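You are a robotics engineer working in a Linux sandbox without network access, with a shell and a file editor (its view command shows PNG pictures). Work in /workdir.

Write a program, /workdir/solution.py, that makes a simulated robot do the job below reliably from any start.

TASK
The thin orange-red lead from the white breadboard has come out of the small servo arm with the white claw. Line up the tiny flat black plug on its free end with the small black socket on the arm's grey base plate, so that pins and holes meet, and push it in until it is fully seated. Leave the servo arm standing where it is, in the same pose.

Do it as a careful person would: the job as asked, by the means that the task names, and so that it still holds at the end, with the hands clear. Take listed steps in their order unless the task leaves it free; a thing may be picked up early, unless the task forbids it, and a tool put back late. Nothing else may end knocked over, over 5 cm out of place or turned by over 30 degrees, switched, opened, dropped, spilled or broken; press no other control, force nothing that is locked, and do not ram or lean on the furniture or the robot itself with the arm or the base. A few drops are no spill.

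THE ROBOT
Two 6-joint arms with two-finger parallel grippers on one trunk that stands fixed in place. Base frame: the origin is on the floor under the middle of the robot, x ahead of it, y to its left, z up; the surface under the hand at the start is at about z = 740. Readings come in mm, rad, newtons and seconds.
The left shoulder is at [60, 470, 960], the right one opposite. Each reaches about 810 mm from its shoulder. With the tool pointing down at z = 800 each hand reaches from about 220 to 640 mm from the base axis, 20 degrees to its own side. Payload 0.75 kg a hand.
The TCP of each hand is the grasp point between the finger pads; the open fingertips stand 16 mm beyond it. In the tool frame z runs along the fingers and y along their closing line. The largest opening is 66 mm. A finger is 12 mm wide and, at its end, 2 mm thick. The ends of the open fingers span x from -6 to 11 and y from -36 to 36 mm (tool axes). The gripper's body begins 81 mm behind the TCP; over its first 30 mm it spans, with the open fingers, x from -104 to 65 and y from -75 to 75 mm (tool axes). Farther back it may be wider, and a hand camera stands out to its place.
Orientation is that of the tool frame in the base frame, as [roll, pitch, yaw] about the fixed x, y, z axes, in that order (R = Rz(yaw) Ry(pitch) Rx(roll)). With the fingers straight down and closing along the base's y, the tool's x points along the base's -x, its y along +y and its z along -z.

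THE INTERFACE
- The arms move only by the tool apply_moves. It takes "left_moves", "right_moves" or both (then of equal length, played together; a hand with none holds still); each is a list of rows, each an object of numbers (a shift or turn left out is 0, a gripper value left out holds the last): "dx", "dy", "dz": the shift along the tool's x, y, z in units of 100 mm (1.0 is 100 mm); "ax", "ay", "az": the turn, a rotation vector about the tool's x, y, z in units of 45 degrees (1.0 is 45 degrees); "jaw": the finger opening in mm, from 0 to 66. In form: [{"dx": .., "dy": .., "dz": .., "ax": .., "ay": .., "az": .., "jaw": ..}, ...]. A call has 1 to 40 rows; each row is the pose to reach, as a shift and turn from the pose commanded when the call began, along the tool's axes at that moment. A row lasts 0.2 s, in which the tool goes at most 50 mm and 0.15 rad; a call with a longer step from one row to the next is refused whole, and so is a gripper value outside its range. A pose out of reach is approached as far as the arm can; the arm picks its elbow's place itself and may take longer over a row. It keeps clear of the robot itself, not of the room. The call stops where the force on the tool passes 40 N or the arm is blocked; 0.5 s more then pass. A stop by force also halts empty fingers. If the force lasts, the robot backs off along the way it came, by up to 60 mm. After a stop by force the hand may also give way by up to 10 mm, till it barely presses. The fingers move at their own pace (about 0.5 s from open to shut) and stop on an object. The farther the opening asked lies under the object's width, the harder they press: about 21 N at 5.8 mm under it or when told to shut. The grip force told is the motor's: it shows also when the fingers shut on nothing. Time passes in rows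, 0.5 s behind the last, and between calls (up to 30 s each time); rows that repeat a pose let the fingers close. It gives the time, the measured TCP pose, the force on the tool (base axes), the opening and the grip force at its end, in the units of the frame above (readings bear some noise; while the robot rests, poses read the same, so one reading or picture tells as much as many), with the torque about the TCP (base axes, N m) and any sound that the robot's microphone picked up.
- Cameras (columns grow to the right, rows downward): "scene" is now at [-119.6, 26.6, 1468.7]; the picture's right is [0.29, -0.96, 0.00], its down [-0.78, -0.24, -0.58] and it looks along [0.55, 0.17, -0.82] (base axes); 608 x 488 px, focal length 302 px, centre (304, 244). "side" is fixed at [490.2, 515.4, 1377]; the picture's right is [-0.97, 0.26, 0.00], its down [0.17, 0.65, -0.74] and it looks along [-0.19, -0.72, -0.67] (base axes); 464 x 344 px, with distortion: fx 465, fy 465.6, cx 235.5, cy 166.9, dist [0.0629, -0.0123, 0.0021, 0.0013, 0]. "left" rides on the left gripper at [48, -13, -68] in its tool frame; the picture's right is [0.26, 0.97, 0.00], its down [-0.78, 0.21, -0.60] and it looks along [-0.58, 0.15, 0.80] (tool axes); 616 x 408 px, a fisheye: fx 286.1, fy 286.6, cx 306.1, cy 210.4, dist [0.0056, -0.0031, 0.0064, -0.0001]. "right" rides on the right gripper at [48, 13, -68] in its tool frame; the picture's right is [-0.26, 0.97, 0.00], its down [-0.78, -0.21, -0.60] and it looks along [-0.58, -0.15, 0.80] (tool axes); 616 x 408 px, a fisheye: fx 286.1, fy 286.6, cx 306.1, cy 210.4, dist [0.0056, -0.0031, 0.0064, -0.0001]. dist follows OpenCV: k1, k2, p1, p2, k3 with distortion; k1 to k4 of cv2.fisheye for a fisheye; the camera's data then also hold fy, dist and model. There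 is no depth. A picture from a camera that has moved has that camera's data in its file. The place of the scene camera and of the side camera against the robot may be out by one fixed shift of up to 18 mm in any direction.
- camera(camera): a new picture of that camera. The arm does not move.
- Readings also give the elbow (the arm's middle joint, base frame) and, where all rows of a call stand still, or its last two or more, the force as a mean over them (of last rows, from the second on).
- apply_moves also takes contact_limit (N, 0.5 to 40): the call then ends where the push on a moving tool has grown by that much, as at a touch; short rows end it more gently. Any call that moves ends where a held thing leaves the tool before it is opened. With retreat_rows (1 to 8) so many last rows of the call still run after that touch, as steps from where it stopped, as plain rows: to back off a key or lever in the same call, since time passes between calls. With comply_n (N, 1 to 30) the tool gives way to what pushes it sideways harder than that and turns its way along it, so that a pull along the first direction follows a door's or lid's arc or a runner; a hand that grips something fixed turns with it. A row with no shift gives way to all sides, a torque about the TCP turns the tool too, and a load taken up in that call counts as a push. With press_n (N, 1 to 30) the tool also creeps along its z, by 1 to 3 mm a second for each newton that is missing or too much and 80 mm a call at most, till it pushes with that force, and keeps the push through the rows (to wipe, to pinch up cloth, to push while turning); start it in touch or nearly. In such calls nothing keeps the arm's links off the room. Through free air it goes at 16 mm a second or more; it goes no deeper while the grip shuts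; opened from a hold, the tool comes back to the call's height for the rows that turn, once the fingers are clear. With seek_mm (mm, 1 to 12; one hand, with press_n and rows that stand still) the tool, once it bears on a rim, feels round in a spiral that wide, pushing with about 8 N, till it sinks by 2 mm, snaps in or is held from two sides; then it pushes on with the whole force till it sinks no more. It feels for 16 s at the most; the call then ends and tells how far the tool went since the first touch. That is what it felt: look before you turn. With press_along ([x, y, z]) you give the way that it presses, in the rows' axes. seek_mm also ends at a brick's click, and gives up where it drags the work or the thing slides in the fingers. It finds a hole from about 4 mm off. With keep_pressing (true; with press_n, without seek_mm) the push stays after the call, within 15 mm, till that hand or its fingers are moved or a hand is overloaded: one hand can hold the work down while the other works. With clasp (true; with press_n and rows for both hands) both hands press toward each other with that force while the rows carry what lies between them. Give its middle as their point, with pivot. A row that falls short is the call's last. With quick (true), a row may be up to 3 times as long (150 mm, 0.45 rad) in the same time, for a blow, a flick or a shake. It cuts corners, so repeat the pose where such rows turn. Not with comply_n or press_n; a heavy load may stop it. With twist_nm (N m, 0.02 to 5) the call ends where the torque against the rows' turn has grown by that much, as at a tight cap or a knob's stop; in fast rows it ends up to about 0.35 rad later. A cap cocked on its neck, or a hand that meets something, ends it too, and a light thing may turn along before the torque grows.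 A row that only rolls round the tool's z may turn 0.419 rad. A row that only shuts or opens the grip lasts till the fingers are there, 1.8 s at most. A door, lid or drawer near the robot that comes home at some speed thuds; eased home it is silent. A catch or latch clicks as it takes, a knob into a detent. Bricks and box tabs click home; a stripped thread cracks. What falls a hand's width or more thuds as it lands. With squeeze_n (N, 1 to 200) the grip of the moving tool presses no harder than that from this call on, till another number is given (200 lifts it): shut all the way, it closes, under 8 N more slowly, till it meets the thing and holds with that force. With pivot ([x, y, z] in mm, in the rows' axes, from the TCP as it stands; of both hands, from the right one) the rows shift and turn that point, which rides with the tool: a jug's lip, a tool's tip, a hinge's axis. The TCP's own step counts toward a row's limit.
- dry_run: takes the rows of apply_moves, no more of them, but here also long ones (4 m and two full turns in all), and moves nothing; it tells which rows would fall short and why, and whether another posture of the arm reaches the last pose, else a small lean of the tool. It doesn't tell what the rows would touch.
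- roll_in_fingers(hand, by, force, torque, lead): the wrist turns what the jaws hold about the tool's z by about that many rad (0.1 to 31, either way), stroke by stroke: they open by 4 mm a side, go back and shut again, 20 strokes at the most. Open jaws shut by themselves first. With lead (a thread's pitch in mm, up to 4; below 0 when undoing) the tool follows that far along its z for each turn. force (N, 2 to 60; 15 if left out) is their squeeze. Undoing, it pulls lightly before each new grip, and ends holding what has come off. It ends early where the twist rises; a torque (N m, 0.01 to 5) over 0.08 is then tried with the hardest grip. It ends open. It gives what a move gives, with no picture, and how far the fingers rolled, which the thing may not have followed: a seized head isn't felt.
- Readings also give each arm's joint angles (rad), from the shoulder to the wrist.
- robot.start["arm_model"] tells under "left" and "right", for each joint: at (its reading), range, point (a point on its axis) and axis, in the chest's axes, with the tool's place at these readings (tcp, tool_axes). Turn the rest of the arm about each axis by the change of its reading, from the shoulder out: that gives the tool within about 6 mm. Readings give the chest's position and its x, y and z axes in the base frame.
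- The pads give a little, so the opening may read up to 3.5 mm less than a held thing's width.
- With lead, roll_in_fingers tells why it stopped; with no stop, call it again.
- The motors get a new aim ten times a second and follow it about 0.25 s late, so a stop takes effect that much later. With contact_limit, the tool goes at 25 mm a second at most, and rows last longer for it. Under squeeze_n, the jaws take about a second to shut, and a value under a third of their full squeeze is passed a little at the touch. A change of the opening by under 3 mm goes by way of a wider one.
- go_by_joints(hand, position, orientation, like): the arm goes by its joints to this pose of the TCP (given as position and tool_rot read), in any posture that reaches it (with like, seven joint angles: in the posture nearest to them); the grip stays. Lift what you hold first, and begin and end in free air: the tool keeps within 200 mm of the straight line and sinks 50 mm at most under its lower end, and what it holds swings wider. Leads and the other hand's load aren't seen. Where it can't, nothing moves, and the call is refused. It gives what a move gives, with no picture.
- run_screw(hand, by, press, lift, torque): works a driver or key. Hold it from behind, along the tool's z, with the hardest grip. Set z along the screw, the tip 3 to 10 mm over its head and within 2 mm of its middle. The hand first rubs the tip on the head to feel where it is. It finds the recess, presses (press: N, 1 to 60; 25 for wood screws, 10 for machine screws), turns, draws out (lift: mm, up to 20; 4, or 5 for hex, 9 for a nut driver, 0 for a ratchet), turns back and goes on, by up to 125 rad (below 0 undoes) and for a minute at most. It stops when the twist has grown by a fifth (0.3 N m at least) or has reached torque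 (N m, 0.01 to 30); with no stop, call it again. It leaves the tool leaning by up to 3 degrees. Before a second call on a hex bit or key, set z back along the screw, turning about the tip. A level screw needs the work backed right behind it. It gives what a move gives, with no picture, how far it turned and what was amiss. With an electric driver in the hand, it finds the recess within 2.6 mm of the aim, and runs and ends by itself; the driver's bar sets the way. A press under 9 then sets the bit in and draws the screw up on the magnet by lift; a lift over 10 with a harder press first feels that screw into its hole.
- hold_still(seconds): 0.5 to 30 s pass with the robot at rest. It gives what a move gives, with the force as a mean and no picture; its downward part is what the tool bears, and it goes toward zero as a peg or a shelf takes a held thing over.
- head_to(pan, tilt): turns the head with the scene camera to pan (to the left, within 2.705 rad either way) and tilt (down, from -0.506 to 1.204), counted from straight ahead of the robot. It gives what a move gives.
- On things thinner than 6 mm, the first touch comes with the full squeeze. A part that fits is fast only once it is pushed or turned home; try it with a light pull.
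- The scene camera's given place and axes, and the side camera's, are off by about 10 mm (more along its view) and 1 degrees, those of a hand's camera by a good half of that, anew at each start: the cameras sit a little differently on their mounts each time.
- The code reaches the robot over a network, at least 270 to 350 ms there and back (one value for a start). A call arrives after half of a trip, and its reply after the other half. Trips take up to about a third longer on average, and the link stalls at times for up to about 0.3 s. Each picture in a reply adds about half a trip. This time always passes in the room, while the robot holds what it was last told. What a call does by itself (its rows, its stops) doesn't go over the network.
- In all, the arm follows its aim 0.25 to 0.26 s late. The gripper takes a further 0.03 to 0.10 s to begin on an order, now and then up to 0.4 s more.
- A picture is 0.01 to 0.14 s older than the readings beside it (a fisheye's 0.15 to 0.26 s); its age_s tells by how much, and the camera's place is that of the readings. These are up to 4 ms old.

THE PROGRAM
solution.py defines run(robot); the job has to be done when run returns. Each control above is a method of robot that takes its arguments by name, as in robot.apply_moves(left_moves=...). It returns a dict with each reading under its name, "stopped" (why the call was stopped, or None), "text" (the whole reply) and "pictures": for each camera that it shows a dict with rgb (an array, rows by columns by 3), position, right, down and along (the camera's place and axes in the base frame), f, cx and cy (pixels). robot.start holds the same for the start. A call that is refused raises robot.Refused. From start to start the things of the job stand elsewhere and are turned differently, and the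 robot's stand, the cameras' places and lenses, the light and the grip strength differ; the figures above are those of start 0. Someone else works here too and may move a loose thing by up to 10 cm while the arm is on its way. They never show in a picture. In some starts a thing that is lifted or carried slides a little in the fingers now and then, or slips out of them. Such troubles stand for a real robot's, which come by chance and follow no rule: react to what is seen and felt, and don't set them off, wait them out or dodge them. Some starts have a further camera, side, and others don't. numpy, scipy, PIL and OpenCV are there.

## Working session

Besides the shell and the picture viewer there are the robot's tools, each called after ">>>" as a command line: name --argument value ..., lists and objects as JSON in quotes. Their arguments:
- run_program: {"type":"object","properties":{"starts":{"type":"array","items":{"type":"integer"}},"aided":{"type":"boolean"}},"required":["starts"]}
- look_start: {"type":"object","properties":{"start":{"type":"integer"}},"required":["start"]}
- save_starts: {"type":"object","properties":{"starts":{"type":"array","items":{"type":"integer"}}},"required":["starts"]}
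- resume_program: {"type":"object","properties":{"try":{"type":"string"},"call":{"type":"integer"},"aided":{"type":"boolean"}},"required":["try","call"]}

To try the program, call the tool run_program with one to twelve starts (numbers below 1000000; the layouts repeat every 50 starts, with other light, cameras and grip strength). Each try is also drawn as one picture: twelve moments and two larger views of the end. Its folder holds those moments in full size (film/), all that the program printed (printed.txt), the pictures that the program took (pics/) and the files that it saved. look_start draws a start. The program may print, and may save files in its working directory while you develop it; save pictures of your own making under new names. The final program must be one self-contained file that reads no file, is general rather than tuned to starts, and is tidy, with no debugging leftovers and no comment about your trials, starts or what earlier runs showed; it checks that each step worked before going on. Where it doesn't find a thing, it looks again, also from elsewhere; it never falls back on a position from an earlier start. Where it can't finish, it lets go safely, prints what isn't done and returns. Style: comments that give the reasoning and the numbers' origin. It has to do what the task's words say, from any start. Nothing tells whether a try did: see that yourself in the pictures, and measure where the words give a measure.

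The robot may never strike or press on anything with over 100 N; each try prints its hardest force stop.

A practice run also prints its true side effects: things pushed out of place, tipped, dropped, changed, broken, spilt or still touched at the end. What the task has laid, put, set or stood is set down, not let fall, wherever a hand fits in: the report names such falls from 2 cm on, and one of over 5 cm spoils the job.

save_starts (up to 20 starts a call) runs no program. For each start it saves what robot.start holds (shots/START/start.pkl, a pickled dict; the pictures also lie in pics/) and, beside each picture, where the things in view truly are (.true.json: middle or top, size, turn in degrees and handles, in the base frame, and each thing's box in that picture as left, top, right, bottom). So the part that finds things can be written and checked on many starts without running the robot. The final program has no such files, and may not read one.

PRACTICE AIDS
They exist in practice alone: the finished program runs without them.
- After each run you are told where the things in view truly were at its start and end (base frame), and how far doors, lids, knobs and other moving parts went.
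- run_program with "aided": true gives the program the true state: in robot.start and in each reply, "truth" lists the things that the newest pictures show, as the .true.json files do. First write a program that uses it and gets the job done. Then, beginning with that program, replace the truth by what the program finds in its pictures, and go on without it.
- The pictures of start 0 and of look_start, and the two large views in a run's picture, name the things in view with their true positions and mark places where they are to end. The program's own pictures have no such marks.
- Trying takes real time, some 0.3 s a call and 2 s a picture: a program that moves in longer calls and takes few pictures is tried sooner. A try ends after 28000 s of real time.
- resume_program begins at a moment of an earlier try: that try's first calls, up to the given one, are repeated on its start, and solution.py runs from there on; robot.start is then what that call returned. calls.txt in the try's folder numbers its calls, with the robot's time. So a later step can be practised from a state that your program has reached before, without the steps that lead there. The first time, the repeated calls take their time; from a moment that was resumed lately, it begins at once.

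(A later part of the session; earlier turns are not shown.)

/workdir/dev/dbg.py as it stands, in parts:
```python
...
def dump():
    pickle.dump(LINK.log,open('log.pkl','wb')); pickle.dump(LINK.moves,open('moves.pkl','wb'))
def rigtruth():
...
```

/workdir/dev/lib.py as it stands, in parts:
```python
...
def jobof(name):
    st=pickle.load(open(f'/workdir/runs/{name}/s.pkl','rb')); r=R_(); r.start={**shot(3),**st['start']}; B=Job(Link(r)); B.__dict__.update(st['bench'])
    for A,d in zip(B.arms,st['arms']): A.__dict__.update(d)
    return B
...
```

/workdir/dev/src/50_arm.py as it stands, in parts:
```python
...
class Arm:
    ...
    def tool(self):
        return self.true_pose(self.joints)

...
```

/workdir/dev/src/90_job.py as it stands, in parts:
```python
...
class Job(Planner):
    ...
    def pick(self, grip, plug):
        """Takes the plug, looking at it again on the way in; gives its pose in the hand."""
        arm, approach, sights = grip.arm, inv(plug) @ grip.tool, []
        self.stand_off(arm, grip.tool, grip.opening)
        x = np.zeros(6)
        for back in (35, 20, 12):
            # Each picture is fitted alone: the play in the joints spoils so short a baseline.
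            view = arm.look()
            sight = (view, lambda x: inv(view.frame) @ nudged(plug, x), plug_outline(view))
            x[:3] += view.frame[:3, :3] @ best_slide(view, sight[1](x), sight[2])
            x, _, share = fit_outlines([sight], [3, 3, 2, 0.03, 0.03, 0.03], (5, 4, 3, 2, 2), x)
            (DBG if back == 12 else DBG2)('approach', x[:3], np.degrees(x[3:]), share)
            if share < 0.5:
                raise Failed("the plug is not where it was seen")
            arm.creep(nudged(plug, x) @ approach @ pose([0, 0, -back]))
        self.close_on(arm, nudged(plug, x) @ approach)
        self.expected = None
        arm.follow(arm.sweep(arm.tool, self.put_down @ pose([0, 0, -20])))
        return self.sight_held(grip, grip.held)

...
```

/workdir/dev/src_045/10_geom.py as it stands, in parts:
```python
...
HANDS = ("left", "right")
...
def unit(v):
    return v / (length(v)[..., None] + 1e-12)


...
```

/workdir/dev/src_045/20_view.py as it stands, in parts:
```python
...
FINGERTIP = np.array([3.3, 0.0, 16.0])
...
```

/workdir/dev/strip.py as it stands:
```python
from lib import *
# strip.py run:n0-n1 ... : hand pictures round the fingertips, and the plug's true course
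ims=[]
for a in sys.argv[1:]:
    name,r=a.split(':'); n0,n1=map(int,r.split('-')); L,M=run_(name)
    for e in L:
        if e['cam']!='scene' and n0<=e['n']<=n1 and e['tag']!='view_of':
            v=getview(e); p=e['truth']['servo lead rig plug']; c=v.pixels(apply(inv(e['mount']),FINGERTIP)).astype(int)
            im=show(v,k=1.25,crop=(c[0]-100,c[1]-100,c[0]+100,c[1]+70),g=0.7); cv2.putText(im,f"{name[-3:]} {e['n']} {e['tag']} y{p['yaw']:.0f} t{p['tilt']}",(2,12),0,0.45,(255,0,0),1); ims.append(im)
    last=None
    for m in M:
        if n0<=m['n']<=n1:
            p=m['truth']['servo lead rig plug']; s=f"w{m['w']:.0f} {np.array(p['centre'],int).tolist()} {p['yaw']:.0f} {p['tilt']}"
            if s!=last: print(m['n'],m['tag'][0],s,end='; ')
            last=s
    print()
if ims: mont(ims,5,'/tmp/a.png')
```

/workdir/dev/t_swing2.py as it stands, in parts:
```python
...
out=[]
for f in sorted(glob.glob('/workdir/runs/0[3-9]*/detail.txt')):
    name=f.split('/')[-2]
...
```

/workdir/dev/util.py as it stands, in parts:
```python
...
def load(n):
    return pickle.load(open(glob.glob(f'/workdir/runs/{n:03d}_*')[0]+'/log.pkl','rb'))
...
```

View /tmp/a.png

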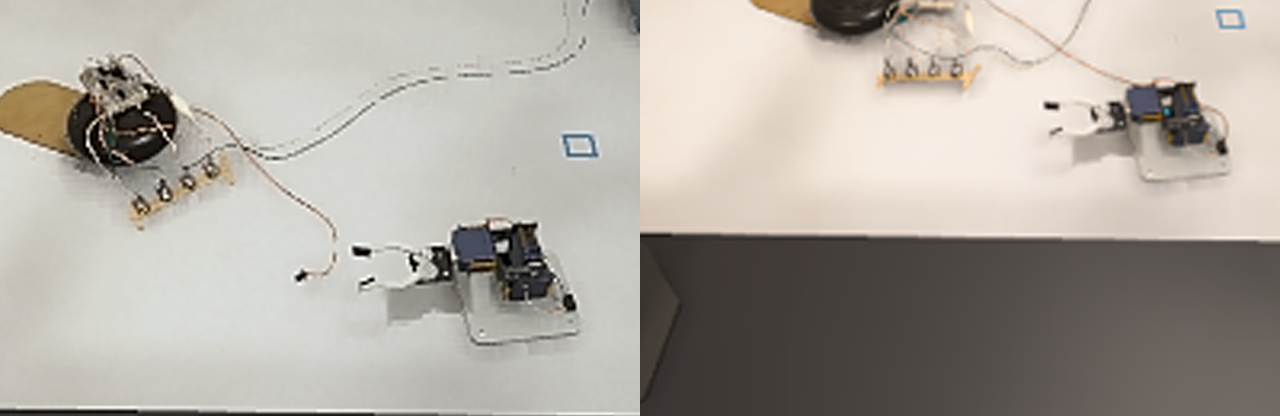

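>>> run_program --starts '[20,21,22,23,24,25,26,27]' --aided true

```text
start 20: the program ran to its end; ended at 459 s after 208 calls; force stops 0; side effects: none; picture: runs/049_start20/film.png
truly, at the start (base frame, mm): servo lead rig plug middle [358.0, 179.0, 746.0], turned -106.0 degrees; servo claw rig middle [423.0, -28.0, 765.0], turned 26.0 degrees; claw turntable middle [425.0, -31.0, 815.0], turned to -0.0 degrees (shut -75.0, open 75.0); claw boom middle [469.0, -16.0, 826.0], turned to -0.0 degrees (shut -25.0, open 50.0); claw wrist middle [516.0, 10.0, 815.0], turned to 0.0 degrees (shut -75.0, open 75.0); pan knob middle [474.0, 319.0, 769.0], turned to 0.0 degrees (shut -150.0, open 150.0); roll knob middle [494.0, 294.0, 769.0], turned to -0.0 degrees (shut -150.0, open 150.0); tilt knob middle [513.0, 269.0, 769.0], turned to -50.0 degrees (shut -150.0, open 150.0); crocodile clip middle [550.0, 362.0, 800.0], turned -142.0 degrees; claw wire middle [566.0, 344.0, 798.0]; claw thumb middle [539.0, 50.0, 828.0], turned to 17.5 degrees (shut 0.0, open 35.0); claw finger middle [557.0, 14.0, 828.0], turned to 17.5 degrees (shut 0.0, open 35.0); roll wire middle [553.0, 366.0, 793.0]; pan wire middle [555.0, 365.0, 794.0]; knob board middle [522.0, 287.0, 760.0], turned -52.0 degrees; tilt wire middle [599.0, 330.0, 801.0]
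truly, at the end (base frame, mm): servo lead rig plug middle [367.0, -31.0, 762.0], turned 25.0 degrees; servo claw rig middle [423.0, -28.0, 765.0], turned 25.0 degrees; crocodile clip middle [538.0, 337.0, 800.0], turned -156.0 degrees; pan wire middle [544.0, 339.0, 794.0]; stripboard middle [475.0, -595.0, 748.0], turned -84.0 degrees; knob board middle [493.0, 272.0, 760.0], turned -66.0 degrees; pliers middle [557.0, -615.0, 748.0], turned -94.0 degrees; weight disc middle [599.0, 363.0, 768.0], turned -102.0 degrees; breadboard middle [622.0, 325.0, 806.0], turned -156.0 degrees; crocodile clip middle [576.0, 251.0, 793.0], turned -156.0 degrees; fibreboard base plate middle [632.0, 451.0, 742.0], turned -113.0 degrees; test cube middle [650.0, -335.0, 748.0], turned -78.0 degrees; screw dish middle [680.0, -410.0, 753.0], turned -90.0 degrees; servo lead middle [512.0, 126.0, 767.0]; pen middle [730.0, -550.0, 745.0], turned -80.0 degrees; cell tester middle [495.0, -825.0, 755.0], turned -90.0 degrees
truly, parts that move: claw turntable turns from -75 (shut) to 75 (open) degrees: -0 at the start, -0 to -0 on the way, 0 at the end; claw boom turns from -25 (shut) to 50 (open) degrees: -0 at the start, -0.3 to -0 on the way, -0.3 at the end; claw wrist turns from -75 (shut) to 75 (open) degrees: 0 at the start, 0 to 0.1 on the way, 0.1 at the end; pan knob turns from -150 (shut) to 150 (open) degrees: 0 at the start, 0 to 0 on the way, -0 at the end; roll knob turns from -150 (shut) to 150 (open) degrees: -0 at the start, -0 to -0 on the way, -0 at the end; tilt knob turns from -150 (shut) to 150 (open) degrees: -50 at the start, -50 to -50 on the way, -50 at the end; claw thumb turns from 0 (shut) to 35 (open) degrees: 17.5 at the start, 17.5 to 17.5 on the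 way, 17.5 at the end; claw finger turns from 0 (shut) to 35 (open) degrees: 17.5 at the start, 17.5 to 17.5 on the way, 17.5 at the end
stored s.pkl 31
[41] [357.5 182.2 745.9] yaw -105 tilt 1 46 grip 1.3 left w12 lean 41 open 20
held 11.3 [ 3.5 -0.1 -0.1] [-0.3  0.1  1.2] 0.51
slack 11.4
  [75] ['heard: snap']
ins 0 -1 0 [-0.5  1.2 -2.8  0.3 -0.  -0. ] 11.3
  [82] ['heard: pop']
[93] the plug came out again when it was let go @attempt<run<run<<module>
[107] close views show no plug near [369. -29. 750.] @inspect<new<find_plug<attempt
aim [-2. -0.  0.] 0.95
lead 0.6 1.0
dragged 3.02 left [ 18.3 195.2] 0.0
[153] [348.3 163.3 746.3] yaw -84 tilt 14 46 grip 3.2 left w3 lean 17 open 19
slack 11.59
  [185] ['heard: snap']
ins 0 1 0 [-0.3  0.1  1.3  0.  -0.2  0.1] 2.1
END 208 458.7 TRUE [367.0, -31.0, 762.0] inrig [-52.   20.9  22. ] yaw 25.0 tilt 0

start 21: the program ran to its end; ended at 202 s after 96 calls; force stops 0; side effects: none; picture: runs/049_start21/film.png
truly, at the start (base frame, mm): servo lead rig plug middle [386.0, 103.0, 746.0], turned 165.0 degrees; servo claw rig middle [362.0, 3.0, 765.0], turned 154.0 degrees; claw turntable middle [364.0, 6.0, 815.0], turned to -0.0 degrees (shut -75.0, open 75.0); claw boom middle [324.0, 31.0, 826.0], turned to -0.0 degrees (shut -25.0, open 50.0); claw wrist middle [274.0, 52.0, 815.0], turned to 0.0 degrees (shut -75.0, open 75.0); claw thumb middle [228.0, 45.0, 828.0], turned to 17.5 degrees (shut 0.0, open 35.0); claw finger middle [245.0, 80.0, 828.0], turned to 17.5 degrees (shut 0.0, open 35.0); pan knob middle [524.0, 269.0, 769.0], turned to 0.0 degrees (shut -150.0, open 150.0); crocodile clip middle [600.0, 312.0, 800.0], turned -142.0 degrees; knob board middle [572.0, 237.0, 760.0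], turned -52.0 degrees; roll wire middle [603.0, 316.0, 793.0]; pan wire middle [605.0, 315.0, 794.0]; claw wire middle [616.0, 294.0, 798.0]; servo lead middle [595.0, 179.0, 760.0]; tilt wire middle [649.0, 280.0, 801.0]; crocodile clip middle [659.0, 238.0, 793.0], turned -142.0 degrees
truly, at the end (base frame, mm): servo lead rig plug middle [400.0, -38.0, 762.0], turned 148.0 degrees; servo claw rig middle [362.0, 3.0, 765.0], turned 155.0 degrees; crocodile clip middle [600.0, 312.0, 800.0], turned -142.0 degrees; stripboard middle [525.0, -645.0, 748.0], turned -84.0 degrees; pan wire middle [605.0, 315.0, 794.0]; pliers middle [607.0, -666.0, 748.0], turned -94.0 degrees; weight disc middle [648.0, 313.0, 768.0], turned -102.0 degrees; knob board middle [572.0, 237.0, 760.0], turned -52.0 degrees; breadboard middle [684.0, 321.0, 806.0], turned -142.0 degrees; fibreboard base plate middle [682.0, 400.0, 742.0], turned -113.0 degrees; test cube middle [700.0, -385.0, 748.0], turned -78.0 degrees; crocodile clip middle [658.0, 238.0, 793.0], turned -142.0 degrees; screw dish middle [730.0, -460.0, 753.0], turned -90.0 degrees; claw finger middle [244.0, 78.0, 829.0], turned to 17.5 degrees (shut 0.0, open 35.0)
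truly, parts that move: claw turntable turns from -75 (shut) to 75 (open) degrees: -0 at the start, -0 to 1.3 on the way, 1.3 at the end; claw boom turns from -25 (shut) to 50 (open) degrees: -0 at the start, -1.5 to 0.4 on the way, 0.3 at the end; claw wrist turns from -75 (shut) to 75 (open) degrees: 0 at the start, 0 to 0.1 on the way, 0.1 at the end; claw thumb turns from 0 (shut) to 35 (open) degrees: 17.5 at the start, 17.5 to 17.5 on the way, 17.5 at the end; claw finger turns from 0 (shut) to 35 (open) degrees: 17.5 at the start, 17.5 to 17.5 on the way, 17.5 at the end; pan knob turns from -150 (shut) to 150 (open) degrees: 0 at the start, 0 to 0 on the way, 0 at the end; roll knob turns from -150 (shut) to 150 (open) degrees: -0 at the start, -0 to -0 on the way, -0 at the end; tilt knob turns from -150 (shut) to 150 (open) degrees: -50 at the start, -50 to -50 on the way, -50 at the end
stored s.pkl 31
[41] [380.2 102.2 745.1] yaw 165 tilt 1 46 grip 4.2 left w3 lean 41 open 11
slack 1.31
  [74] ['heard: snap']
ins 0 -1 0 [-0.4 -0.4 -0.2  0.2 -0.1  0.3] 2.1
END 96 201.5 TRUE [400.0, -38.0, 762.0] inrig [-51.8  21.1  22. ] yaw 148.0 tilt 0

start 22: the program ran to its end; ended at 213 s after 108 calls; force stops 0; side effects: none; picture: runs/049_start22/film.png
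truly, at the start (base frame, mm): servo lead rig plug middle [357.0, 163.0, 746.0], turned 88.0 degrees; servo claw rig middle [421.0, -49.0, 765.0], turned -164.0 degrees; claw thumb middle [293.0, -106.0, 828.0], turned to 17.5 degrees (shut 0.0, open 35.0); claw finger middle [282.0, -68.0, 828.0], turned to 17.5 degrees (shut 0.0, open 35.0); claw boom middle [374.0, -53.0, 826.0], turned to -0.0 degrees (shut -25.0, open 50.0); claw wrist middle [323.0, -70.0, 815.0], turned to 0.0 degrees (shut -75.0, open 75.0); claw turntable middle [420.0, -46.0, 815.0], turned to -0.0 degrees (shut -75.0, open 75.0); pan knob middle [524.0, 269.0, 769.0], turned to 0.0 degrees (shut -150.0, open 150.0); roll knob middle [544.0, 244.0, 769.0], turned to -0.0 degrees (shut -150.0, open 150.0); tilt knob middle [563.0, 219.0, 769.0], turned to -50.0 degrees (shut -150.0, open 150.0); crocodile clip middle [600.0, 312.0, 800.0], turned -142.0 degrees; servo lead middle [563.0, 193.0, 764.0]; roll wire middle [603.0, 316.0, 793.0]; pan wire middle [605.0, 315.0, 794.0]; knob board middle [572.0, 237.0, 760.0], turned -52.0 degrees; claw wire middle [616.0, 294.0, 798.0]
truly, at the end (base frame, mm): servo lead rig plug middle [477.0, -55.0, 762.0], turned -170.0 degrees; servo claw rig middle [421.0, -49.0, 765.0], turned -164.0 degrees; stripboard middle [525.0, -645.0, 748.0], turned -84.0 degrees; crocodile clip middle [600.0, 312.0, 800.0], turned -142.0 degrees; pliers middle [607.0, -666.0, 748.0], turned -94.0 degrees; weight disc middle [649.0, 313.0, 768.0], turned -102.0 degrees; knob board middle [572.0, 237.0, 760.0], turned -52.0 degrees; breadboard middle [684.0, 321.0, 806.0], turned -142.0 degrees; fibreboard base plate middle [682.0, 401.0, 742.0], turned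 -113.0 degrees; claw thumb middle [293.0, -106.0, 828.0], turned to 17.5 degrees (shut 0.0, open 35.0); test cube middle [700.0, -385.0, 748.0], turned -78.0 degrees; crocodile clip middle [659.0, 238.0, 793.0], turned -142.0 degrees; screw dish middle [730.0, -460.0, 753.0], turned -90.0 degrees; claw wrist middle [323.0, -70.0, 815.0], turned to 0.1 degrees (shut -75.0, open 75.0); claw finger middle [282.0, -68.0, 828.0], turned to 17.5 degrees (shut 0.0, open 35.0)
truly, parts that move: claw thumb turns from 0 (shut) to 35 (open) degrees: 17.5 at the start, 17.5 to 17.5 on the way, 17.5 at the end; claw finger turns from 0 (shut) to 35 (open) degrees: 17.5 at the start, 17.5 to 17.5 on the way, 17.5 at the end; claw boom turns from -25 (shut) to 50 (open) degrees: -0 at the start, -0.2 to -0 on the way, -0.2 at the end; claw wrist turns from -75 (shut) to 75 (open) degrees: 0 at the start, 0 to 0.1 on the way, 0.1 at the end; claw turntable turns from -75 (shut) to 75 (open) degrees: -0 at the start, -0 to -0 on the way, -0 at the end; pan knob turns from -150 (shut) to 150 (open) degrees: 0 at the start, 0 to 0 on the way, 0 at the end; roll knob turns from -150 (shut) to 150 (open) degrees: -0 at the start, -0 to -0 on the way, -0 at the end; tilt knob turns from -150 (shut) to 150 (open) degrees: -50 at the start, -50 to -50 on the way, -50 at the end
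stored s.pkl 33
[43] [360.  162.  745.8] yaw 88 tilt 2 46 grip 2.7 left w3 lean 49 open 14
socket [ 0.2 -1.2  1. ] [ 0.1 -0.2  0. ] 0.55
  [85] ['heard: snap']
ins 2.5 -1 0 [ 0.5  2.8 -1.1  0.2  0.2 -0.2] 2.2
END 108 212.6 TRUE [477.0, -55.0, 762.0] inrig [-52.2  21.2  22. ] yaw -170.0 tilt 0

start 23: the program ran to its end; ended at 220 s after 93 calls; force stops 0; side effects: none; picture: runs/049_start23/film.png
truly, at the start (base frame, mm): servo lead rig plug middle [529.0, -12.0, 746.0], turned -73.0 degrees; servo claw rig middle [406.0, -9.0, 765.0], turned 70.0 degrees; claw thumb middle [434.0, 128.0, 828.0], turned to 17.5 degrees (shut 0.0, open 35.0); claw finger middle [471.0, 115.0, 828.0], turned to 17.5 degrees (shut 0.0, open 35.0); claw boom middle [430.0, 32.0, 826.0], turned to -0.0 degrees (shut -25.0, open 50.0); claw wrist middle [446.0, 83.0, 815.0], turned to 0.0 degrees (shut -75.0, open 75.0); claw turntable middle [409.0, -10.0, 815.0], turned to -0.0 degrees (shut -75.0, open 75.0); pan knob middle [524.0, 219.0, 769.0], turned to 0.0 degrees (shut -150.0, open 150.0); roll knob middle [544.0, 194.0, 769.0], turned to -0.0 degrees (shut -150.0, open 150.0); tilt knob middle [563.0, 169.0, 769.0], turned to -50.0 degrees (shut -150.0, open 150.0); knob board middle [572.0, 187.0, 760.0], turned -52.0 degrees; claw knob middle [583.0, 144.0, 769.0], turned to 0.0 degrees (shut -150.0, open 150.0); crocodile clip middle [600.0, 262.0, 800.0], turned -142.0 degrees; claw wire middle [616.0, 244.0, 798.0]; roll wire middle [603.0, 266.0, 793.0]; pan wire middle [605.0, 265.0, 794.0]
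truly, at the end (base frame, mm): servo lead rig plug middle [369.0, -51.0, 762.0], turned 64.0 degrees; servo claw rig middle [406.0, -9.0, 765.0], turned 70.0 degrees; crocodile clip middle [600.0, 262.0, 800.0], turned -142.0 degrees; stripboard middle [525.0, -695.0, 748.0], turned -84.0 degrees; roll wire middle [603.0, 266.0, 793.0]; pan wire middle [605.0, 265.0, 794.0]; pan knob middle [524.0, 219.0, 769.0], turned to 0.0 degrees (shut -150.0, open 150.0); claw wire middle [616.0, 244.0, 798.0]; claw thumb middle [434.0, 128.0, 828.0], turned to 17.5 degrees (shut 0.0, open 35.0); roll knob middle [544.0, 194.0, 769.0], turned to -0.0 degrees (shut -150.0, open 150.0); timer chip middle [663.0, 259.0, 804.0], turned -142.0 degrees; claw finger middle [471.0, 115.0, 828.0], turned to 17.5 degrees (shut 0.0, open 35.0); pliers middle [607.0, -716.0, 748.0], turned -94.0 degrees; test cube middle [700.0, -435.0, 748.0], turned -78.0 degrees; weight disc middle [649.0, 263.0, 768.0], turned -102.0 degrees; tilt wire middle [649.0, 230.0, 801.0]
truly, parts that move: claw thumb turns from 0 (shut) to 35 (open) degrees: 17.5 at the start, 17.5 to 17.5 on the way, 17.5 at the end; claw finger turns from 0 (shut) to 35 (open) degrees: 17.5 at the start, 17.5 to 17.5 on the way, 17.5 at the end; claw boom turns from -25 (shut) to 50 (open) degrees: -0 at the start, -0.2 to -0 on the way, -0.2 at the end; claw wrist turns from -75 (shut) to 75 (open) degrees: 0 at the start, 0 to 0.1 on the way, 0.1 at the end; claw turntable turns from -75 (shut) to 75 (open) degrees: -0 at the start, -0 to 0.1 on the way, 0.1 at the end; pan knob turns from -150 (shut) to 150 (open) degrees: 0 at the start, 0 to 0 on the way, 0 at the end; roll knob turns from -150 (shut) to 150 (open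) degrees: -0 at the start, -0 to -0 on the way, -0 at the end; tilt knob turns from -150 (shut) to 150 (open) degrees: -50 at the start, -50 to -50 on the way, -50 at the end
stored s.pkl 31
[42] [530.1  -9.5 746. ] yaw -75 tilt 1 46 grip 4.9 right w3 lean -21 open 19
slack 11.71
  [71] ['heard: snap']
ins 0 3 0 [ 0.5  0.8  3.7  0.  -0.  -0.1] 1.9
END 93 220.2 TRUE [369.0, -51.0, 762.0] inrig [-52.1  20.4  22. ] yaw 64.0 tilt 0

start 24: the program ran to its end; ended at 567 s after 323 calls; force stops 0; side effects: none; picture: runs/049_start24/film.png
truly, at the start (base frame, mm): servo lead rig plug middle [456.0, 176.0, 746.0], turned 36.0 degrees; servo claw rig middle [432.0, -114.0, 765.0], turned -159.0 degrees; claw finger middle [295.0, -145.0, 828.0], turned to 17.5 degrees (shut 0.0, open 35.0); claw boom middle [385.0, -122.0, 826.0], turned to -0.0 degrees (shut -25.0, open 50.0); claw thumb middle [309.0, -182.0, 828.0], turned to 17.5 degrees (shut 0.0, open 35.0); claw wrist middle [336.0, -144.0, 815.0], turned to 0.0 degrees (shut -75.0, open 75.0); claw turntable middle [431.0, -111.0, 815.0], turned to -0.0 degrees (shut -75.0, open 75.0); roll knob middle [494.0, 294.0, 769.0], turned to -0.0 degrees (shut -150.0, open 150.0); tilt knob middle [513.0, 269.0, 769.0], turned to -50.0 degrees (shut -150.0, open 150.0); pan knob middle [474.0, 319.0, 769.0], turned to 0.0 degrees (shut -150.0, open 150.0); claw knob middle [533.0, 244.0, 769.0], turned to 0.0 degrees (shut -150.0, open 150.0); knob board middle [522.0, 287.0, 760.0], turned -52.0 degrees; servo lead middle [585.0, 226.0, 758.0]; claw wire middle [566.0, 344.0, 798.0]; crocodile clip middle [609.0, 288.0, 793.0], turned -142.0 degrees; pan wire middle [555.0, 365.0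, 794.0]
truly, at the end (base frame, mm): servo lead rig plug middle [488.0, -115.0, 762.0], turned -160.0 degrees; servo claw rig middle [432.0, -114.0, 765.0], turned -159.0 degrees; stripboard middle [475.0, -595.0, 748.0], turned -84.0 degrees; claw wire middle [566.0, 344.0, 798.0]; tilt wire middle [599.0, 330.0, 801.0]; pliers middle [557.0, -616.0, 748.0], turned -94.0 degrees; capacitor middle [624.0, 335.0, 814.0], turned -142.0 degrees; claw thumb middle [309.0, -182.0, 827.0], turned to 17.5 degrees (shut 0.0, open 35.0); tilt knob middle [513.0, 269.0, 769.0], turned to -50.0 degrees (shut -150.0, open 150.0); weight disc middle [599.0, 363.0, 768.0], turned -102.0 degrees; breadboard middle [635.0, 370.0, 806.0], turned -142.0 degrees; knob board middle [522.0, 287.0, 760.0], turned -52.0 degrees; crocodile clip middle [608.0, 287.0, 793.0], turned -142.0 degrees; claw knob middle [533.0, 244.0, 769.0], turned to 0.0 degrees (shut -150.0, open 150.0); fibreboard base plate middle [632.0, 450.0, 742.0], turned -113.0 degrees; claw wrist middle [336.0, -144.0, 814.0], turned to 0.3 degrees (shut -75.0, open 75.0)
truly, parts that move: claw finger turns from 0 (shut) to 35 (open) degrees: 17.5 at the start, 17.5 to 17.5 on the way, 17.5 at the end; claw boom turns from -25 (shut) to 50 (open) degrees: -0 at the start, -0.6 to -0 on the way, -0.6 at the end; claw thumb turns from 0 (shut) to 35 (open) degrees: 17.5 at the start, 17.5 to 17.5 on the way, 17.5 at the end; claw wrist turns from -75 (shut) to 75 (open) degrees: 0 at the start, 0 to 0.3 on the way, 0.3 at the end; claw turntable turns from -75 (shut) to 75 (open) degrees: -0 at the start, -0 to -0 on the way, 0 at the end; roll knob turns from -150 (shut) to 150 (open) degrees: -0 at the start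, -0 to -0 on the way, -0 at the end; tilt knob turns from -150 (shut) to 150 (open) degrees: -50 at the start, -50 to -50 on the way, -50 at the end; pan knob turns from -150 (shut) to 150 (open) degrees: 0 at the start, 0 to 0 on the way, 0 at the end
stored s.pkl 33
[43] [458.5 172.4 746.4] yaw 37 tilt 1 46 grip none
aim [ 0. -1.  0.] 1.0
lead 1.1 1.0
dragged 5.37 left [  22.2 -153.4] 50.0
[80] [446.3  13.4 746.6] yaw 129 tilt 2 46 grip 1.3 right w3 lean 48 open 17
slack 11.98
slack 11.98
[228] the plug does not go into the socket @plug_in<attempt<run<run
[254] [447.5  13.5 746. ] yaw 109 tilt 15 46 grip 2.2 right w3 lean 43 open 25
slack 11.97
  [299] ['heard: snap']
ins 2.5 -1 0 [-0.1 -2.6 -1.3  0.1  0.2  0.1] 2.3
END 323 567.3 TRUE [488.0, -115.0, 762.0] inrig [-51.9  21.   22. ] yaw -160.0 tilt 0

start 25: the program ran to its end; ended at 172 s after 96 calls; force stops 0; side effects: none; picture: runs/049_start25/film.png
truly, at the start (base frame, mm): servo lead rig plug middle [378.0, 71.0, 746.0], turned 121.0 degrees; servo claw rig middle [471.0, -17.0, 765.0], turned 75.0 degrees; claw turntable middle [474.0, -18.0, 815.0], turned to -0.0 degrees (shut -75.0, open 75.0); claw boom middle [492.0, 26.0, 826.0], turned to -0.0 degrees (shut -25.0, open 50.0); claw thumb middle [487.0, 122.0, 828.0], turned to 17.5 degrees (shut 0.0, open 35.0); claw wrist middle [502.0, 78.0, 815.0], turned to 0.0 degrees (shut -75.0, open 75.0); claw finger middle [525.0, 112.0, 828.0], turned to 17.5 degrees (shut 0.0, open 35.0); servo lead middle [568.0, 196.0, 764.0]; pan knob middle [524.0, 319.0, 769.0], turned to 0.0 degrees (shut -150.0, open 150.0); roll knob middle [544.0, 294.0, 769.0], turned to -0.0 degrees (shut -150.0, open 150.0); tilt knob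 middle [563.0, 269.0, 769.0], turned to -50.0 degrees (shut -150.0, open 150.0); claw knob middle [583.0, 244.0, 769.0], turned to 0.0 degrees (shut -150.0, open 150.0); knob board middle [572.0, 287.0, 760.0], turned -52.0 degrees
truly, at the end (base frame, mm): servo lead rig plug middle [438.0, -62.0, 762.0], turned 75.0 degrees; servo claw rig middle [471.0, -17.0, 765.0], turned 75.0 degrees; stripboard middle [525.0, -595.0, 748.0], turned -84.0 degrees; crocodile clip middle [600.0, 362.0, 800.0], turned -144.0 degrees; pan wire middle [605.0, 365.0, 794.0]; claw wire middle [616.0, 344.0, 798.0]; pliers middle [607.0, -615.0, 748.0], turned -94.0 degrees; tilt knob middle [563.0, 269.0, 769.0], turned to -50.0 degrees (shut -150.0, open 150.0); knob board middle [572.0, 287.0, 760.0], turned -52.0 degrees; tilt wire middle [648.0, 329.0, 802.0]; timer chip middle [663.0, 357.0, 804.0], turned -144.0 degrees; weight disc middle [649.0, 363.0, 768.0], turned -102.0 degrees; capacitor middle [673.0, 333.0, 814.0], turned -144.0 degrees; claw knob middle [583.0, 244.0, 769.0], turned to -0.0 degrees (shut -150.0, open 150.0); breadboard middle [685.0, 368.0, 806.0], turned -144.0 degrees; crocodile clip middle [655.0, 286.0, 793.0], turned -144.0 degrees
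truly, parts that move: claw turntable turns from -75 (shut) to 75 (open) degrees: -0 at the start, -0 to -0 on the way, 0 at the end; claw boom turns from -25 (shut) to 50 (open) degrees: -0 at the start, -0.1 to -0 on the way, -0.1 at the end; claw thumb turns from 0 (shut) to 35 (open) degrees: 17.5 at the start, 17.5 to 17.5 on the way, 17.5 at the end; claw wrist turns from -75 (shut) to 75 (open) degrees: 0 at the start, 0 to 0.1 on the way, 0.1 at the end; claw finger turns from 0 (shut) to 35 (open) degrees: 17.5 at the start, 17.5 to 17.5 on the way, 17.5 at the end; pan knob turns from -150 (shut) to 150 (open) degrees: 0 at the start, 0 to 0 on the way, 0 at the end; roll knob turns from -150 (shut) to 150 (open) degrees: -0 at the start, -0 to -0 on the way, -0 at the end; tilt knob turns from -150 (shut) to 150 (open) degrees: -50 at the start, -50 to -50 on the way, -50 at the end
stored s.pkl 31
[41] [386.6  71.3 745.8] yaw 121 tilt 0 46 grip 0.7 left w3 lean 48 open 11
slack 11.67
  [73] ['heard: snap']
ins 0 -0.7 0 [ 0.3 -0.3  0.9 -0.1 -0.1  0.4] 2.0
END 96 171.9 TRUE [438.0, -62.0, 762.0] inrig [-52.   20.2  22. ] yaw 75.0 tilt 0

start 26: the program ran to its end; ended at 179 s after 94 calls; force stops 0; side effects: none; picture: runs/049_start26/film.png
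truly, at the start (base frame, mm): servo lead rig plug middle [408.0, 170.0, 746.0], turned 58.0 degrees; servo claw rig middle [426.0, -28.0, 765.0], turned 80.0 degrees; claw turntable middle [430.0, -29.0, 815.0], turned to -0.0 degrees (shut -75.0, open 75.0); claw boom middle [443.0, 16.0, 826.0], turned to -0.0 degrees (shut -25.0, open 50.0); claw wrist middle [450.0, 69.0, 815.0], turned to 0.0 degrees (shut -75.0, open 75.0); claw thumb middle [431.0, 112.0, 828.0], turned to 17.5 degrees (shut 0.0, open 35.0); claw finger middle [470.0, 105.0, 828.0], turned to 17.5 degrees (shut 0.0, open 35.0); pan knob middle [474.0, 319.0, 769.0], turned to 0.0 degrees (shut -150.0, open 150.0); roll knob middle [494.0, 294.0, 769.0], turned to -0.0 degrees (shut -150.0, open 150.0); tilt knob middle [513.0, 269.0, 769.0], turned to -50.0 degrees (shut -150.0, open 150.0); claw knob middle [533.0, 244.0, 769.0], turned to 0.0 degrees (shut -150.0, open 150.0); crocodile clip middle [550.0, 362.0, 800.0], turned -142.0 degrees; knob board middle [522.0, 287.0, 760.0], turned -52.0 degrees; claw wire middle [566.0, 344.0, 798.0]; roll wire middle [553.0, 366.0, 793.0]; pan wire middle [555.0, 365.0, 794.0]
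truly, at the end (base frame, mm): servo lead rig plug middle [396.0, -75.0, 762.0], turned 80.0 degrees; servo claw rig middle [426.0, -28.0, 765.0], turned 80.0 degrees; crocodile clip middle [552.0, 359.0, 800.0], turned -148.0 degrees; pan knob middle [473.0, 319.0, 769.0], turned to -0.0 degrees (shut -150.0, open 150.0); roll wire middle [555.0, 361.0, 793.0]; pan wire middle [556.0, 360.0, 794.0]; stripboard middle [475.0, -595.0, 748.0], turned -84.0 degrees; claw wire middle [567.0, 340.0, 798.0]; roll knob middle [492.0, 293.0, 769.0], turned to -0.0 degrees (shut -150.0, open 150.0); tilt wire middle [598.0, 323.0, 803.0]; timer chip middle [614.0, 349.0, 804.0], turned -148.0 degrees; pliers middle [557.0, -615.0, 748.0], turned -94.0 degrees; tilt knob middle [511.0, 268.0, 769.0], turned to -50.0 degrees (shut -150.0, open 150.0); capacitor middle [623.0, 325.0, 814.0], turned -148.0 degrees; weight disc middle [599.0, 363.0, 768.0], turned -102.0 degrees; knob board middle [521.0, 285.0, 760.0], turned -53.0 degrees
truly, parts that move: claw turntable turns from -75 (shut) to 75 (open) degrees: -0 at the start, -0 to -0 on the way, -0 at the end; claw boom turns from -25 (shut) to 50 (open) degrees: -0 at the start, -0.1 to -0 on the way, -0.1 at the end; claw wrist turns from -75 (shut) to 75 (open) degrees: 0 at the start, 0 to 0 on the way, 0 at the end; claw thumb turns from 0 (shut) to 35 (open) degrees: 17.5 at the start, 17.5 to 17.5 on the way, 17.5 at the end; claw finger turns from 0 (shut) to 35 (open) degrees: 17.5 at the start, 17.5 to 17.5 on the way, 17.5 at the end; pan knob turns from -150 (shut) to 150 (open) degrees: 0 at the start, 0 to 0 on the way, -0 at the end; roll knob turns from -150 (shut) to 150 (open) degrees: -0 at the start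, -0 to -0 on the way, -0 at the end; tilt knob turns from -150 (shut) to 150 (open) degrees: -50 at the start, -50 to -50 on the way, -50 at the end
stored s.pkl 30
[40] [412.3 169.  745. ] yaw 57 tilt 0 22 grip 1.9 left w3 lean 39 open 14
slack 10.88
  [71] ['heard: snap']
ins 0 0 0 [-0.5 -0.1  0.1 -0.   0.2 -0. ] 2.2
END 94 179.1 TRUE [396.0, -75.0, 762.0] inrig [-51.5  21.4  22. ] yaw 80.0 tilt 0

start 27: the program ran to its end; ended at 219 s after 98 calls; force stops 0; side effects: none; picture: runs/049_start27/film.png
truly, at the start (base frame, mm): servo lead rig plug middle [356.0, 221.0, 746.0], turned -106.0 degrees; servo claw rig middle [445.0, -119.0, 765.0], turned -109.0 degrees; claw boom middle [421.0, -160.0, 826.0], turned to -0.0 degrees (shut -25.0, open 50.0); claw turntable middle [442.0, -118.0, 815.0], turned to -0.0 degrees (shut -75.0, open 75.0); claw wrist middle [407.0, -212.0, 815.0], turned to 0.0 degrees (shut -75.0, open 75.0); claw finger middle [382.0, -244.0, 828.0], turned to 17.5 degrees (shut 0.0, open 35.0); claw thumb middle [419.0, -257.0, 828.0], turned to 17.5 degrees (shut 0.0, open 35.0); pan knob middle [524.0, 319.0, 769.0], turned to 0.0 degrees (shut -150.0, open 150.0); roll knob middle [544.0, 294.0, 769.0], turned to -0.0 degrees (shut -150.0, open 150.0); tilt knob middle [563.0, 269.0, 769.0], turned to -50.0 degrees (shut -150.0, open 150.0); servo lead middle [573.0, 264.0, 763.0]; claw knob middle [583.0, 244.0, 769.0], turned to 0.0 degrees (shut -150.0, open 150.0); knob board middle [572.0, 287.0, 760.0], turned -52.0 degrees; crocodile clip middle [600.0, 362.0, 800.0], turned -142.0 degrees; claw wire middle [616.0, 344.0, 798.0]; roll wire middle [603.0, 366.0, 793.0]
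truly, at the end (base frame, mm): servo lead rig plug middle [481.0, -76.0, 762.0], turned -114.0 degrees; servo claw rig middle [445.0, -119.0, 765.0], turned -109.0 degrees; claw thumb middle [419.0, -257.0, 828.0], turned to 17.5 degrees (shut 0.0, open 35.0); claw finger middle [382.0, -244.0, 828.0], turned to 17.5 degrees (shut 0.0, open 35.0); pan knob middle [524.0, 319.0, 769.0], turned to 0.0 degrees (shut -150.0, open 150.0); stripboard middle [525.0, -595.0, 748.0], turned -84.0 degrees; claw wrist middle [407.0, -212.0, 815.0], turned to 0.0 degrees (shut -75.0, open 75.0); pan wire middle [605.0, 365.0, 794.0]; roll knob middle [544.0, 294.0, 769.0], turned to -0.0 degrees (shut -150.0, open 150.0); claw boom middle [421.0, -160.0, 826.0], turned to -0.1 degrees (shut -25.0, open 50.0); tilt knob middle [563.0, 269.0, 769.0], turned to -50.0 degrees (shut -150.0, open 150.0); pliers middle [607.0, -616.0, 748.0], turned -94.0 degrees; knob board middle [572.0, 287.0, 760.0], turned -52.0 degrees; weight disc middle [649.0, 363.0, 768.0], turned -102.0 degrees; breadboard middle [684.0, 371.0, 806.0], turned -142.0 degrees; claw knob middle [583.0, 244.0, 769.0], turned to 0.0 degrees (shut -150.0, open 150.0)
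truly, parts that move: claw boom turns from -25 (shut) to 50 (open) degrees: -0 at the start, -0.1 to -0 on the way, -0.1 at the end; claw turntable turns from -75 (shut) to 75 (open) degrees: -0 at the start, -0 to -0 on the way, -0 at the end; claw wrist turns from -75 (shut) to 75 (open) degrees: 0 at the start, 0 to 0 on the way, 0 at the end; claw finger turns from 0 (shut) to 35 (open) degrees: 17.5 at the start, 17.5 to 17.5 on the way, 17.5 at the end; claw thumb turns from 0 (shut) to 35 (open) degrees: 17.5 at the start, 17.5 to 17.5 on the way, 17.5 at the end; pan knob turns from -150 (shut) to 150 (open) degrees: 0 at the start, 0 to 0 on the way, 0 at the end; roll knob turns from -150 (shut) to 150 (open) degrees: -0 at the start, -0 to -0 on the way, -0 at the end; tilt knob turns from -150 (shut) to 150 (open) degrees: -50 at the start, -50 to -50 on the way, -50 at the end
stored s.pkl 34
[44] [355.9 221.1 745.8] yaw -106 tilt 1 46 grip 3.2 left w3 lean 44 open 14
slack 4.73
  [75] ['heard: snap']
ins 0 1 0 [ 0.5 -0.5 -0.2 -0.3  0.2 -0.3] 2.3
END 98 218.8 TRUE [481.0, -76.0, 762.0] inrig [-52.4  20.   22. ] yaw -114.0 tilt 0
```

```bash
cd /workdir/dev; cp -r src src_049; grep -E "hover|held [0-9]" ../runs/049_start2[0234]/detail.txt | sed -E 's/TRUE \[[^]]*\]//; s/.*start//; s/.detail.txt//; s/ +/ /g' | cut -c1-150; python strip.py 049_start20:53-86 049_start24:92-112
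```

```text
20:58 held 11.4 [-1.53 0.05 1.76] [-0. -0.94 0.96] 0.9110459433040079
20:62 held 11.3 [ 3.51 -0.08 -0.1 ] [-0.29 0.15 1.22] 0.5106167846309404
20:66 hover [-58.9 22.8 29.2] yaw -6 tilt 1 inrig [-56.6 23.1 32. ] yaw 14.0 tilt 3
20:171 held 2.3 [-0.79 0.01 0.78] [0.17 5.47 0.07] 0.8
20:175 held 2.1 [ 0.05 -0. -0.16] [ 0.27 -0.15 -0.12] 0.8277310924369748
20:179 hover [-60.3 24.1 25.8] yaw 1 tilt 2 inrig [-59.7 23.4 25. ] yaw 27.0 tilt 6
22:60 held 2.2 [ 0.57 0.31 -2.6 ] [0.17 1.54 1.11] 0.8862876254180603
22:63 held 2.2 [-0.01 0.02 0.14] [0.11 0.55 0.11] 0.8862876254180603
22:66 hover [-57.7 22. 32.6] yaw -6 tilt 0 inrig [-57.1 18.5 34. ] yaw -170.0 tilt 2
23:60 held 1.9 [ 4.89 -0. 1.14] [ 1.44 -2.69 1.17] 0.9274711168164314
23:63 held 1.9 [ 0.46 0.13 -0.11] [-0.5 3.39 -0.23] 0.9291819291819292
23:67 hover [-58.6 21.5 29.5] yaw -6 tilt 0 inrig [-58.8 21.2 27. ] yaw 64.0 tilt 4
24:98 held 2.3 [-0.64 -0.35 -3.32] [ 0.03 1.57 -1.25] 0.837037037037037
24:102 held 2.3 [ 0.2 0. -0.03] [-0.1 0.87 -0.02] 0.8453947368421053
24:106 hover [-58.6 21.6 31.8] yaw 0 tilt 1 inrig [-57.7 25.4 33. ] yaw -160.0 tilt 3
24:166 held 2.3 [-0.04 -0.02 -0. ] [-0.01 -0.2 -0.02] 0.8402777777777778
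24:170 hover [-57.7 21.9 31.2] yaw -0 tilt 1 inrig [-56.8 25. 32. ] yaw -160.0 tilt 3
24:272 held 2.3 [ 1.77 -0.33 -2.13] [ 0.46 -1.24 -0.62] 0.90625
24:276 held 2.3 [ 0.05 -0.03 0.13] [ 0.08 0.2 -0.23] 0.9073275862068966
24:280 hover [-59.2 22.6 30.5] yaw -0 tilt 1 inrig [-58.3 26.7 32. ] yaw -160.0 tilt 3
53 c w20 [358, 179, 746] -106 0; 56 g w11 [357, 178, 746] -105 0; 57 f w11 [360, 192, 757] -105 0; 61 f w11 [387, 37, 762] -35 20; 63 f w11 [355, -41, 771] 15 3; 64 f w11 [362, -32, 771] 14 3; 67 c w11 [369, -29, 771] 15 3; 68 c w11 [369, -30, 771] 15 3; 69 c w11 [370, -30, 769] 15 3; 70 c w11 [370, -30, 767] 15 3; 71 c w11 [369, -31, 766] 15 3; 73 c w11 [368, -31, 764] 15 3; 74 c w11 [368, -30, 762] 15 3; 76 c w11 [368, -30, 762] 15 1; 77 c w11 [368, -30, 762] 15 0; 81 s w11 [367, -31, 762] 15 0; 82 s w11 [367, -31, 763] 15 0; 83 g w16 [367, -32, 762] 17 2; 84 c w20 [368, -36, 762] 9 1; 85 c w25 [367, -37, 762] 2 2; 86 c w25 [365, -36, 762] 0 3; 
92 c w17 [445, 16, 746] 128 3; 93 c w17 [445, 16, 746] 129 3; 96 g w2 [445, 15, 749] 100 6; 97 f w2 [431, 12, 760] 100 6; 101 f w2 [496, -114, 774] -161 7; 103 f w2 [493, -127, 771] -160 2; 104 f w2 [494, -117, 772] -160 3; 105 c w2 [495, -117, 773] -160 3; 107 c w2 [489, -118, 769] -160 2; 109 c w2 [489, -119, 766] -160 2; 110 c w2 [490, -119, 766] -160 2; 111 c w2 [489, -119, 765] -160 2; 112 c w2 [489, -119, 764] -160 2; 
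```

View /tmp/a.png

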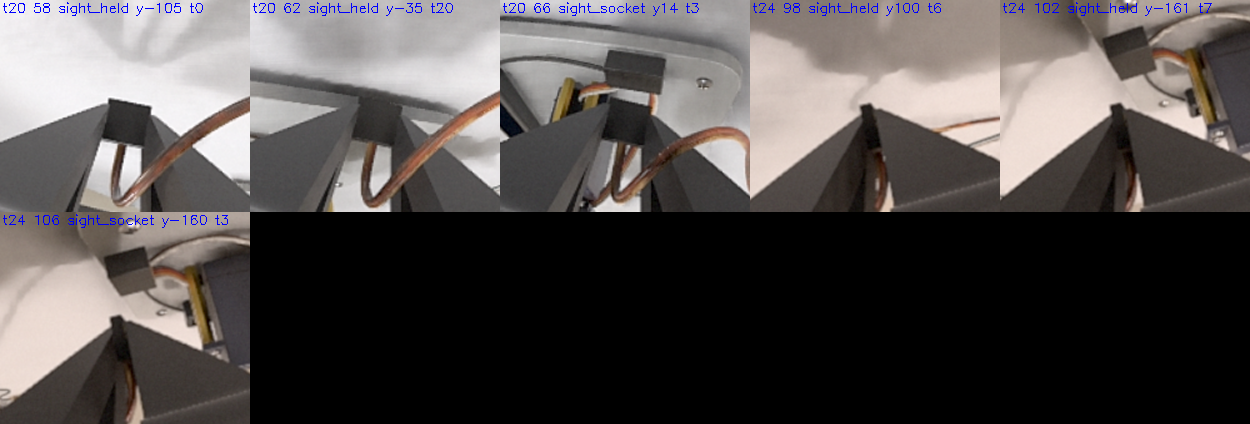

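```bash
cd /workdir/dev; cat > t_dep.py <<'E'
from lib import *
import os
R=[]
for f in sorted(glob.glob('/workdir/runs/0[3-9]*/detail.txt')):
    name=f.split('/')[-2]
    if name<(sys.argv[1] if sys.argv[1:] else '033') or not os.path.exists(f.replace('detail.txt','moves.pkl')) or not os.path.exists(f.replace('detail.txt','s.pkl')): continue
    L={e['n']:e for e in pickle.load(open(f.replace('detail.txt','log.pkl'),'rb'))}; B=jobof(name); X=None
    for l in open(f):
        if ' approach ' in l: X=np.zeros(3)
        elif X is not None and (m:=re.match(r'\d+ held [\d.]+ \[(.*?)\]',l)): X+=np.array(m[1].split(),float)
        elif X is not None and (m:=re.match(r'(\d+) hover \[(.*?)\].*inrig \[(.*?)\].* tilt (\d+)',l)):
            e=L[int(m[1])]; a=B.arms[HANDS.index(e['cam'])]; a.link.state=e['state']
            E=a.tool[:3,:3].T@B.rig[:3,:3]@(np.array(m[3].split(),float)-np.array(m[2].split(),float))
            r=unit((FINGERTIP-a.mount[:3,3])*[1,0,1]); p=np.cross([0,1,0],r)
            if int(m[4])<30: R.append([int(name[:3]),int(name[9:]),a.opening,np.degrees(np.arcsin(-a.tool[2,0])),X@r,E@r,X@p,E@p,E[1]])
            X=None
R=np.array(R)
for w in (R[:,2]<5,R[:,2]>5):
    S=R[w]; print(len(S),'err ray/perp/y mean',S[:,[5,7,8]].mean(0),'sd',S[:,[5,7,8]].std(0),'| without fit',(S[:,4]+S[:,5]).mean().round(2),(S[:,4]+S[:,5]).std().round(2),'slope',np.polyfit(S[:,4],S[:,5],1))
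    print('; '.join(f"{s[1]:.0f} l{s[3]:.0f} {s[4]:.1f}>{s[5]:.1f}" for s in S[np.argsort(S[:,4])]))
E
python t_dep.py
```

```text
42 err ray/perp/y mean [ 0.39 -0.05 -0.06] sd [2.11 0.61 0.42] | without fit -0.01 3.09 slope [0.77 0.69]
215 l-27 -3.7>3.0; 107 l58 -3.4>-1.3; 24 l50 -2.8>-4.0; 24 l50 -2.6>-4.3; 22 l50 -2.4>-3.6; 27 l45 -2.2>-0.3; 157 l57 -2.1>-2.0; 203 l47 -1.9>-1.2; 26 l40 -1.8>-0.4; 23 l-23 -1.8>2.5; 107 l59 -1.7>-1.3; 106 l48 -1.2>-0.1; 212 l25 -0.9>-0.6; 115 l44 -0.9>-1.5; 103 l23 -0.8>0.4; 100 l-19 -0.8>0.1; 21 l40 -0.8>0.4; 117 l1 -0.7>-1.0; 205 l30 -0.5>-0.5; 25 l47 -0.2>0.8; 69 l50 -0.2>-1.2; 162 l20 0.1>4.5; 207 l32 0.1>2.5; 107 l24 0.1>5.9; 212 l31 0.2>1.0; 67 l-2 0.3>-0.9; 57 l32 0.4>-0.2; 167 l1 0.4>0.5; 61 l-30 0.5>0.8; 200 l-28 0.7>0.4; 62 l28 0.7>2.1; 53 l45 0.7>0.5; 66 l-32 0.8>0.7; 117 l-40 0.9>1.7; 20 l29 0.9>1.0; 65 l52 1.0>0.5; 213 l7 1.0>0.3; 50 l31 1.2>2.5; 112 l24 1.4>3.2; 63 l-10 1.4>-1.2; 55 l22 1.5>2.3; 107 l22 2.1>4.3
7 err ray/perp/y mean [ 0.18 -0.55  0.21] sd [1.24 1.2  0.81] | without fit 0.3 1.45 slope [-0.06  0.19]
102 l24 -1.4>0.3; 64 l32 -0.1>1.8; 60 l33 -0.1>-0.9; 102 l-33 0.0>-1.9; 20 l39 0.5>1.0; 68 l31 0.6>1.5; 60 l30 1.4>-0.6
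```

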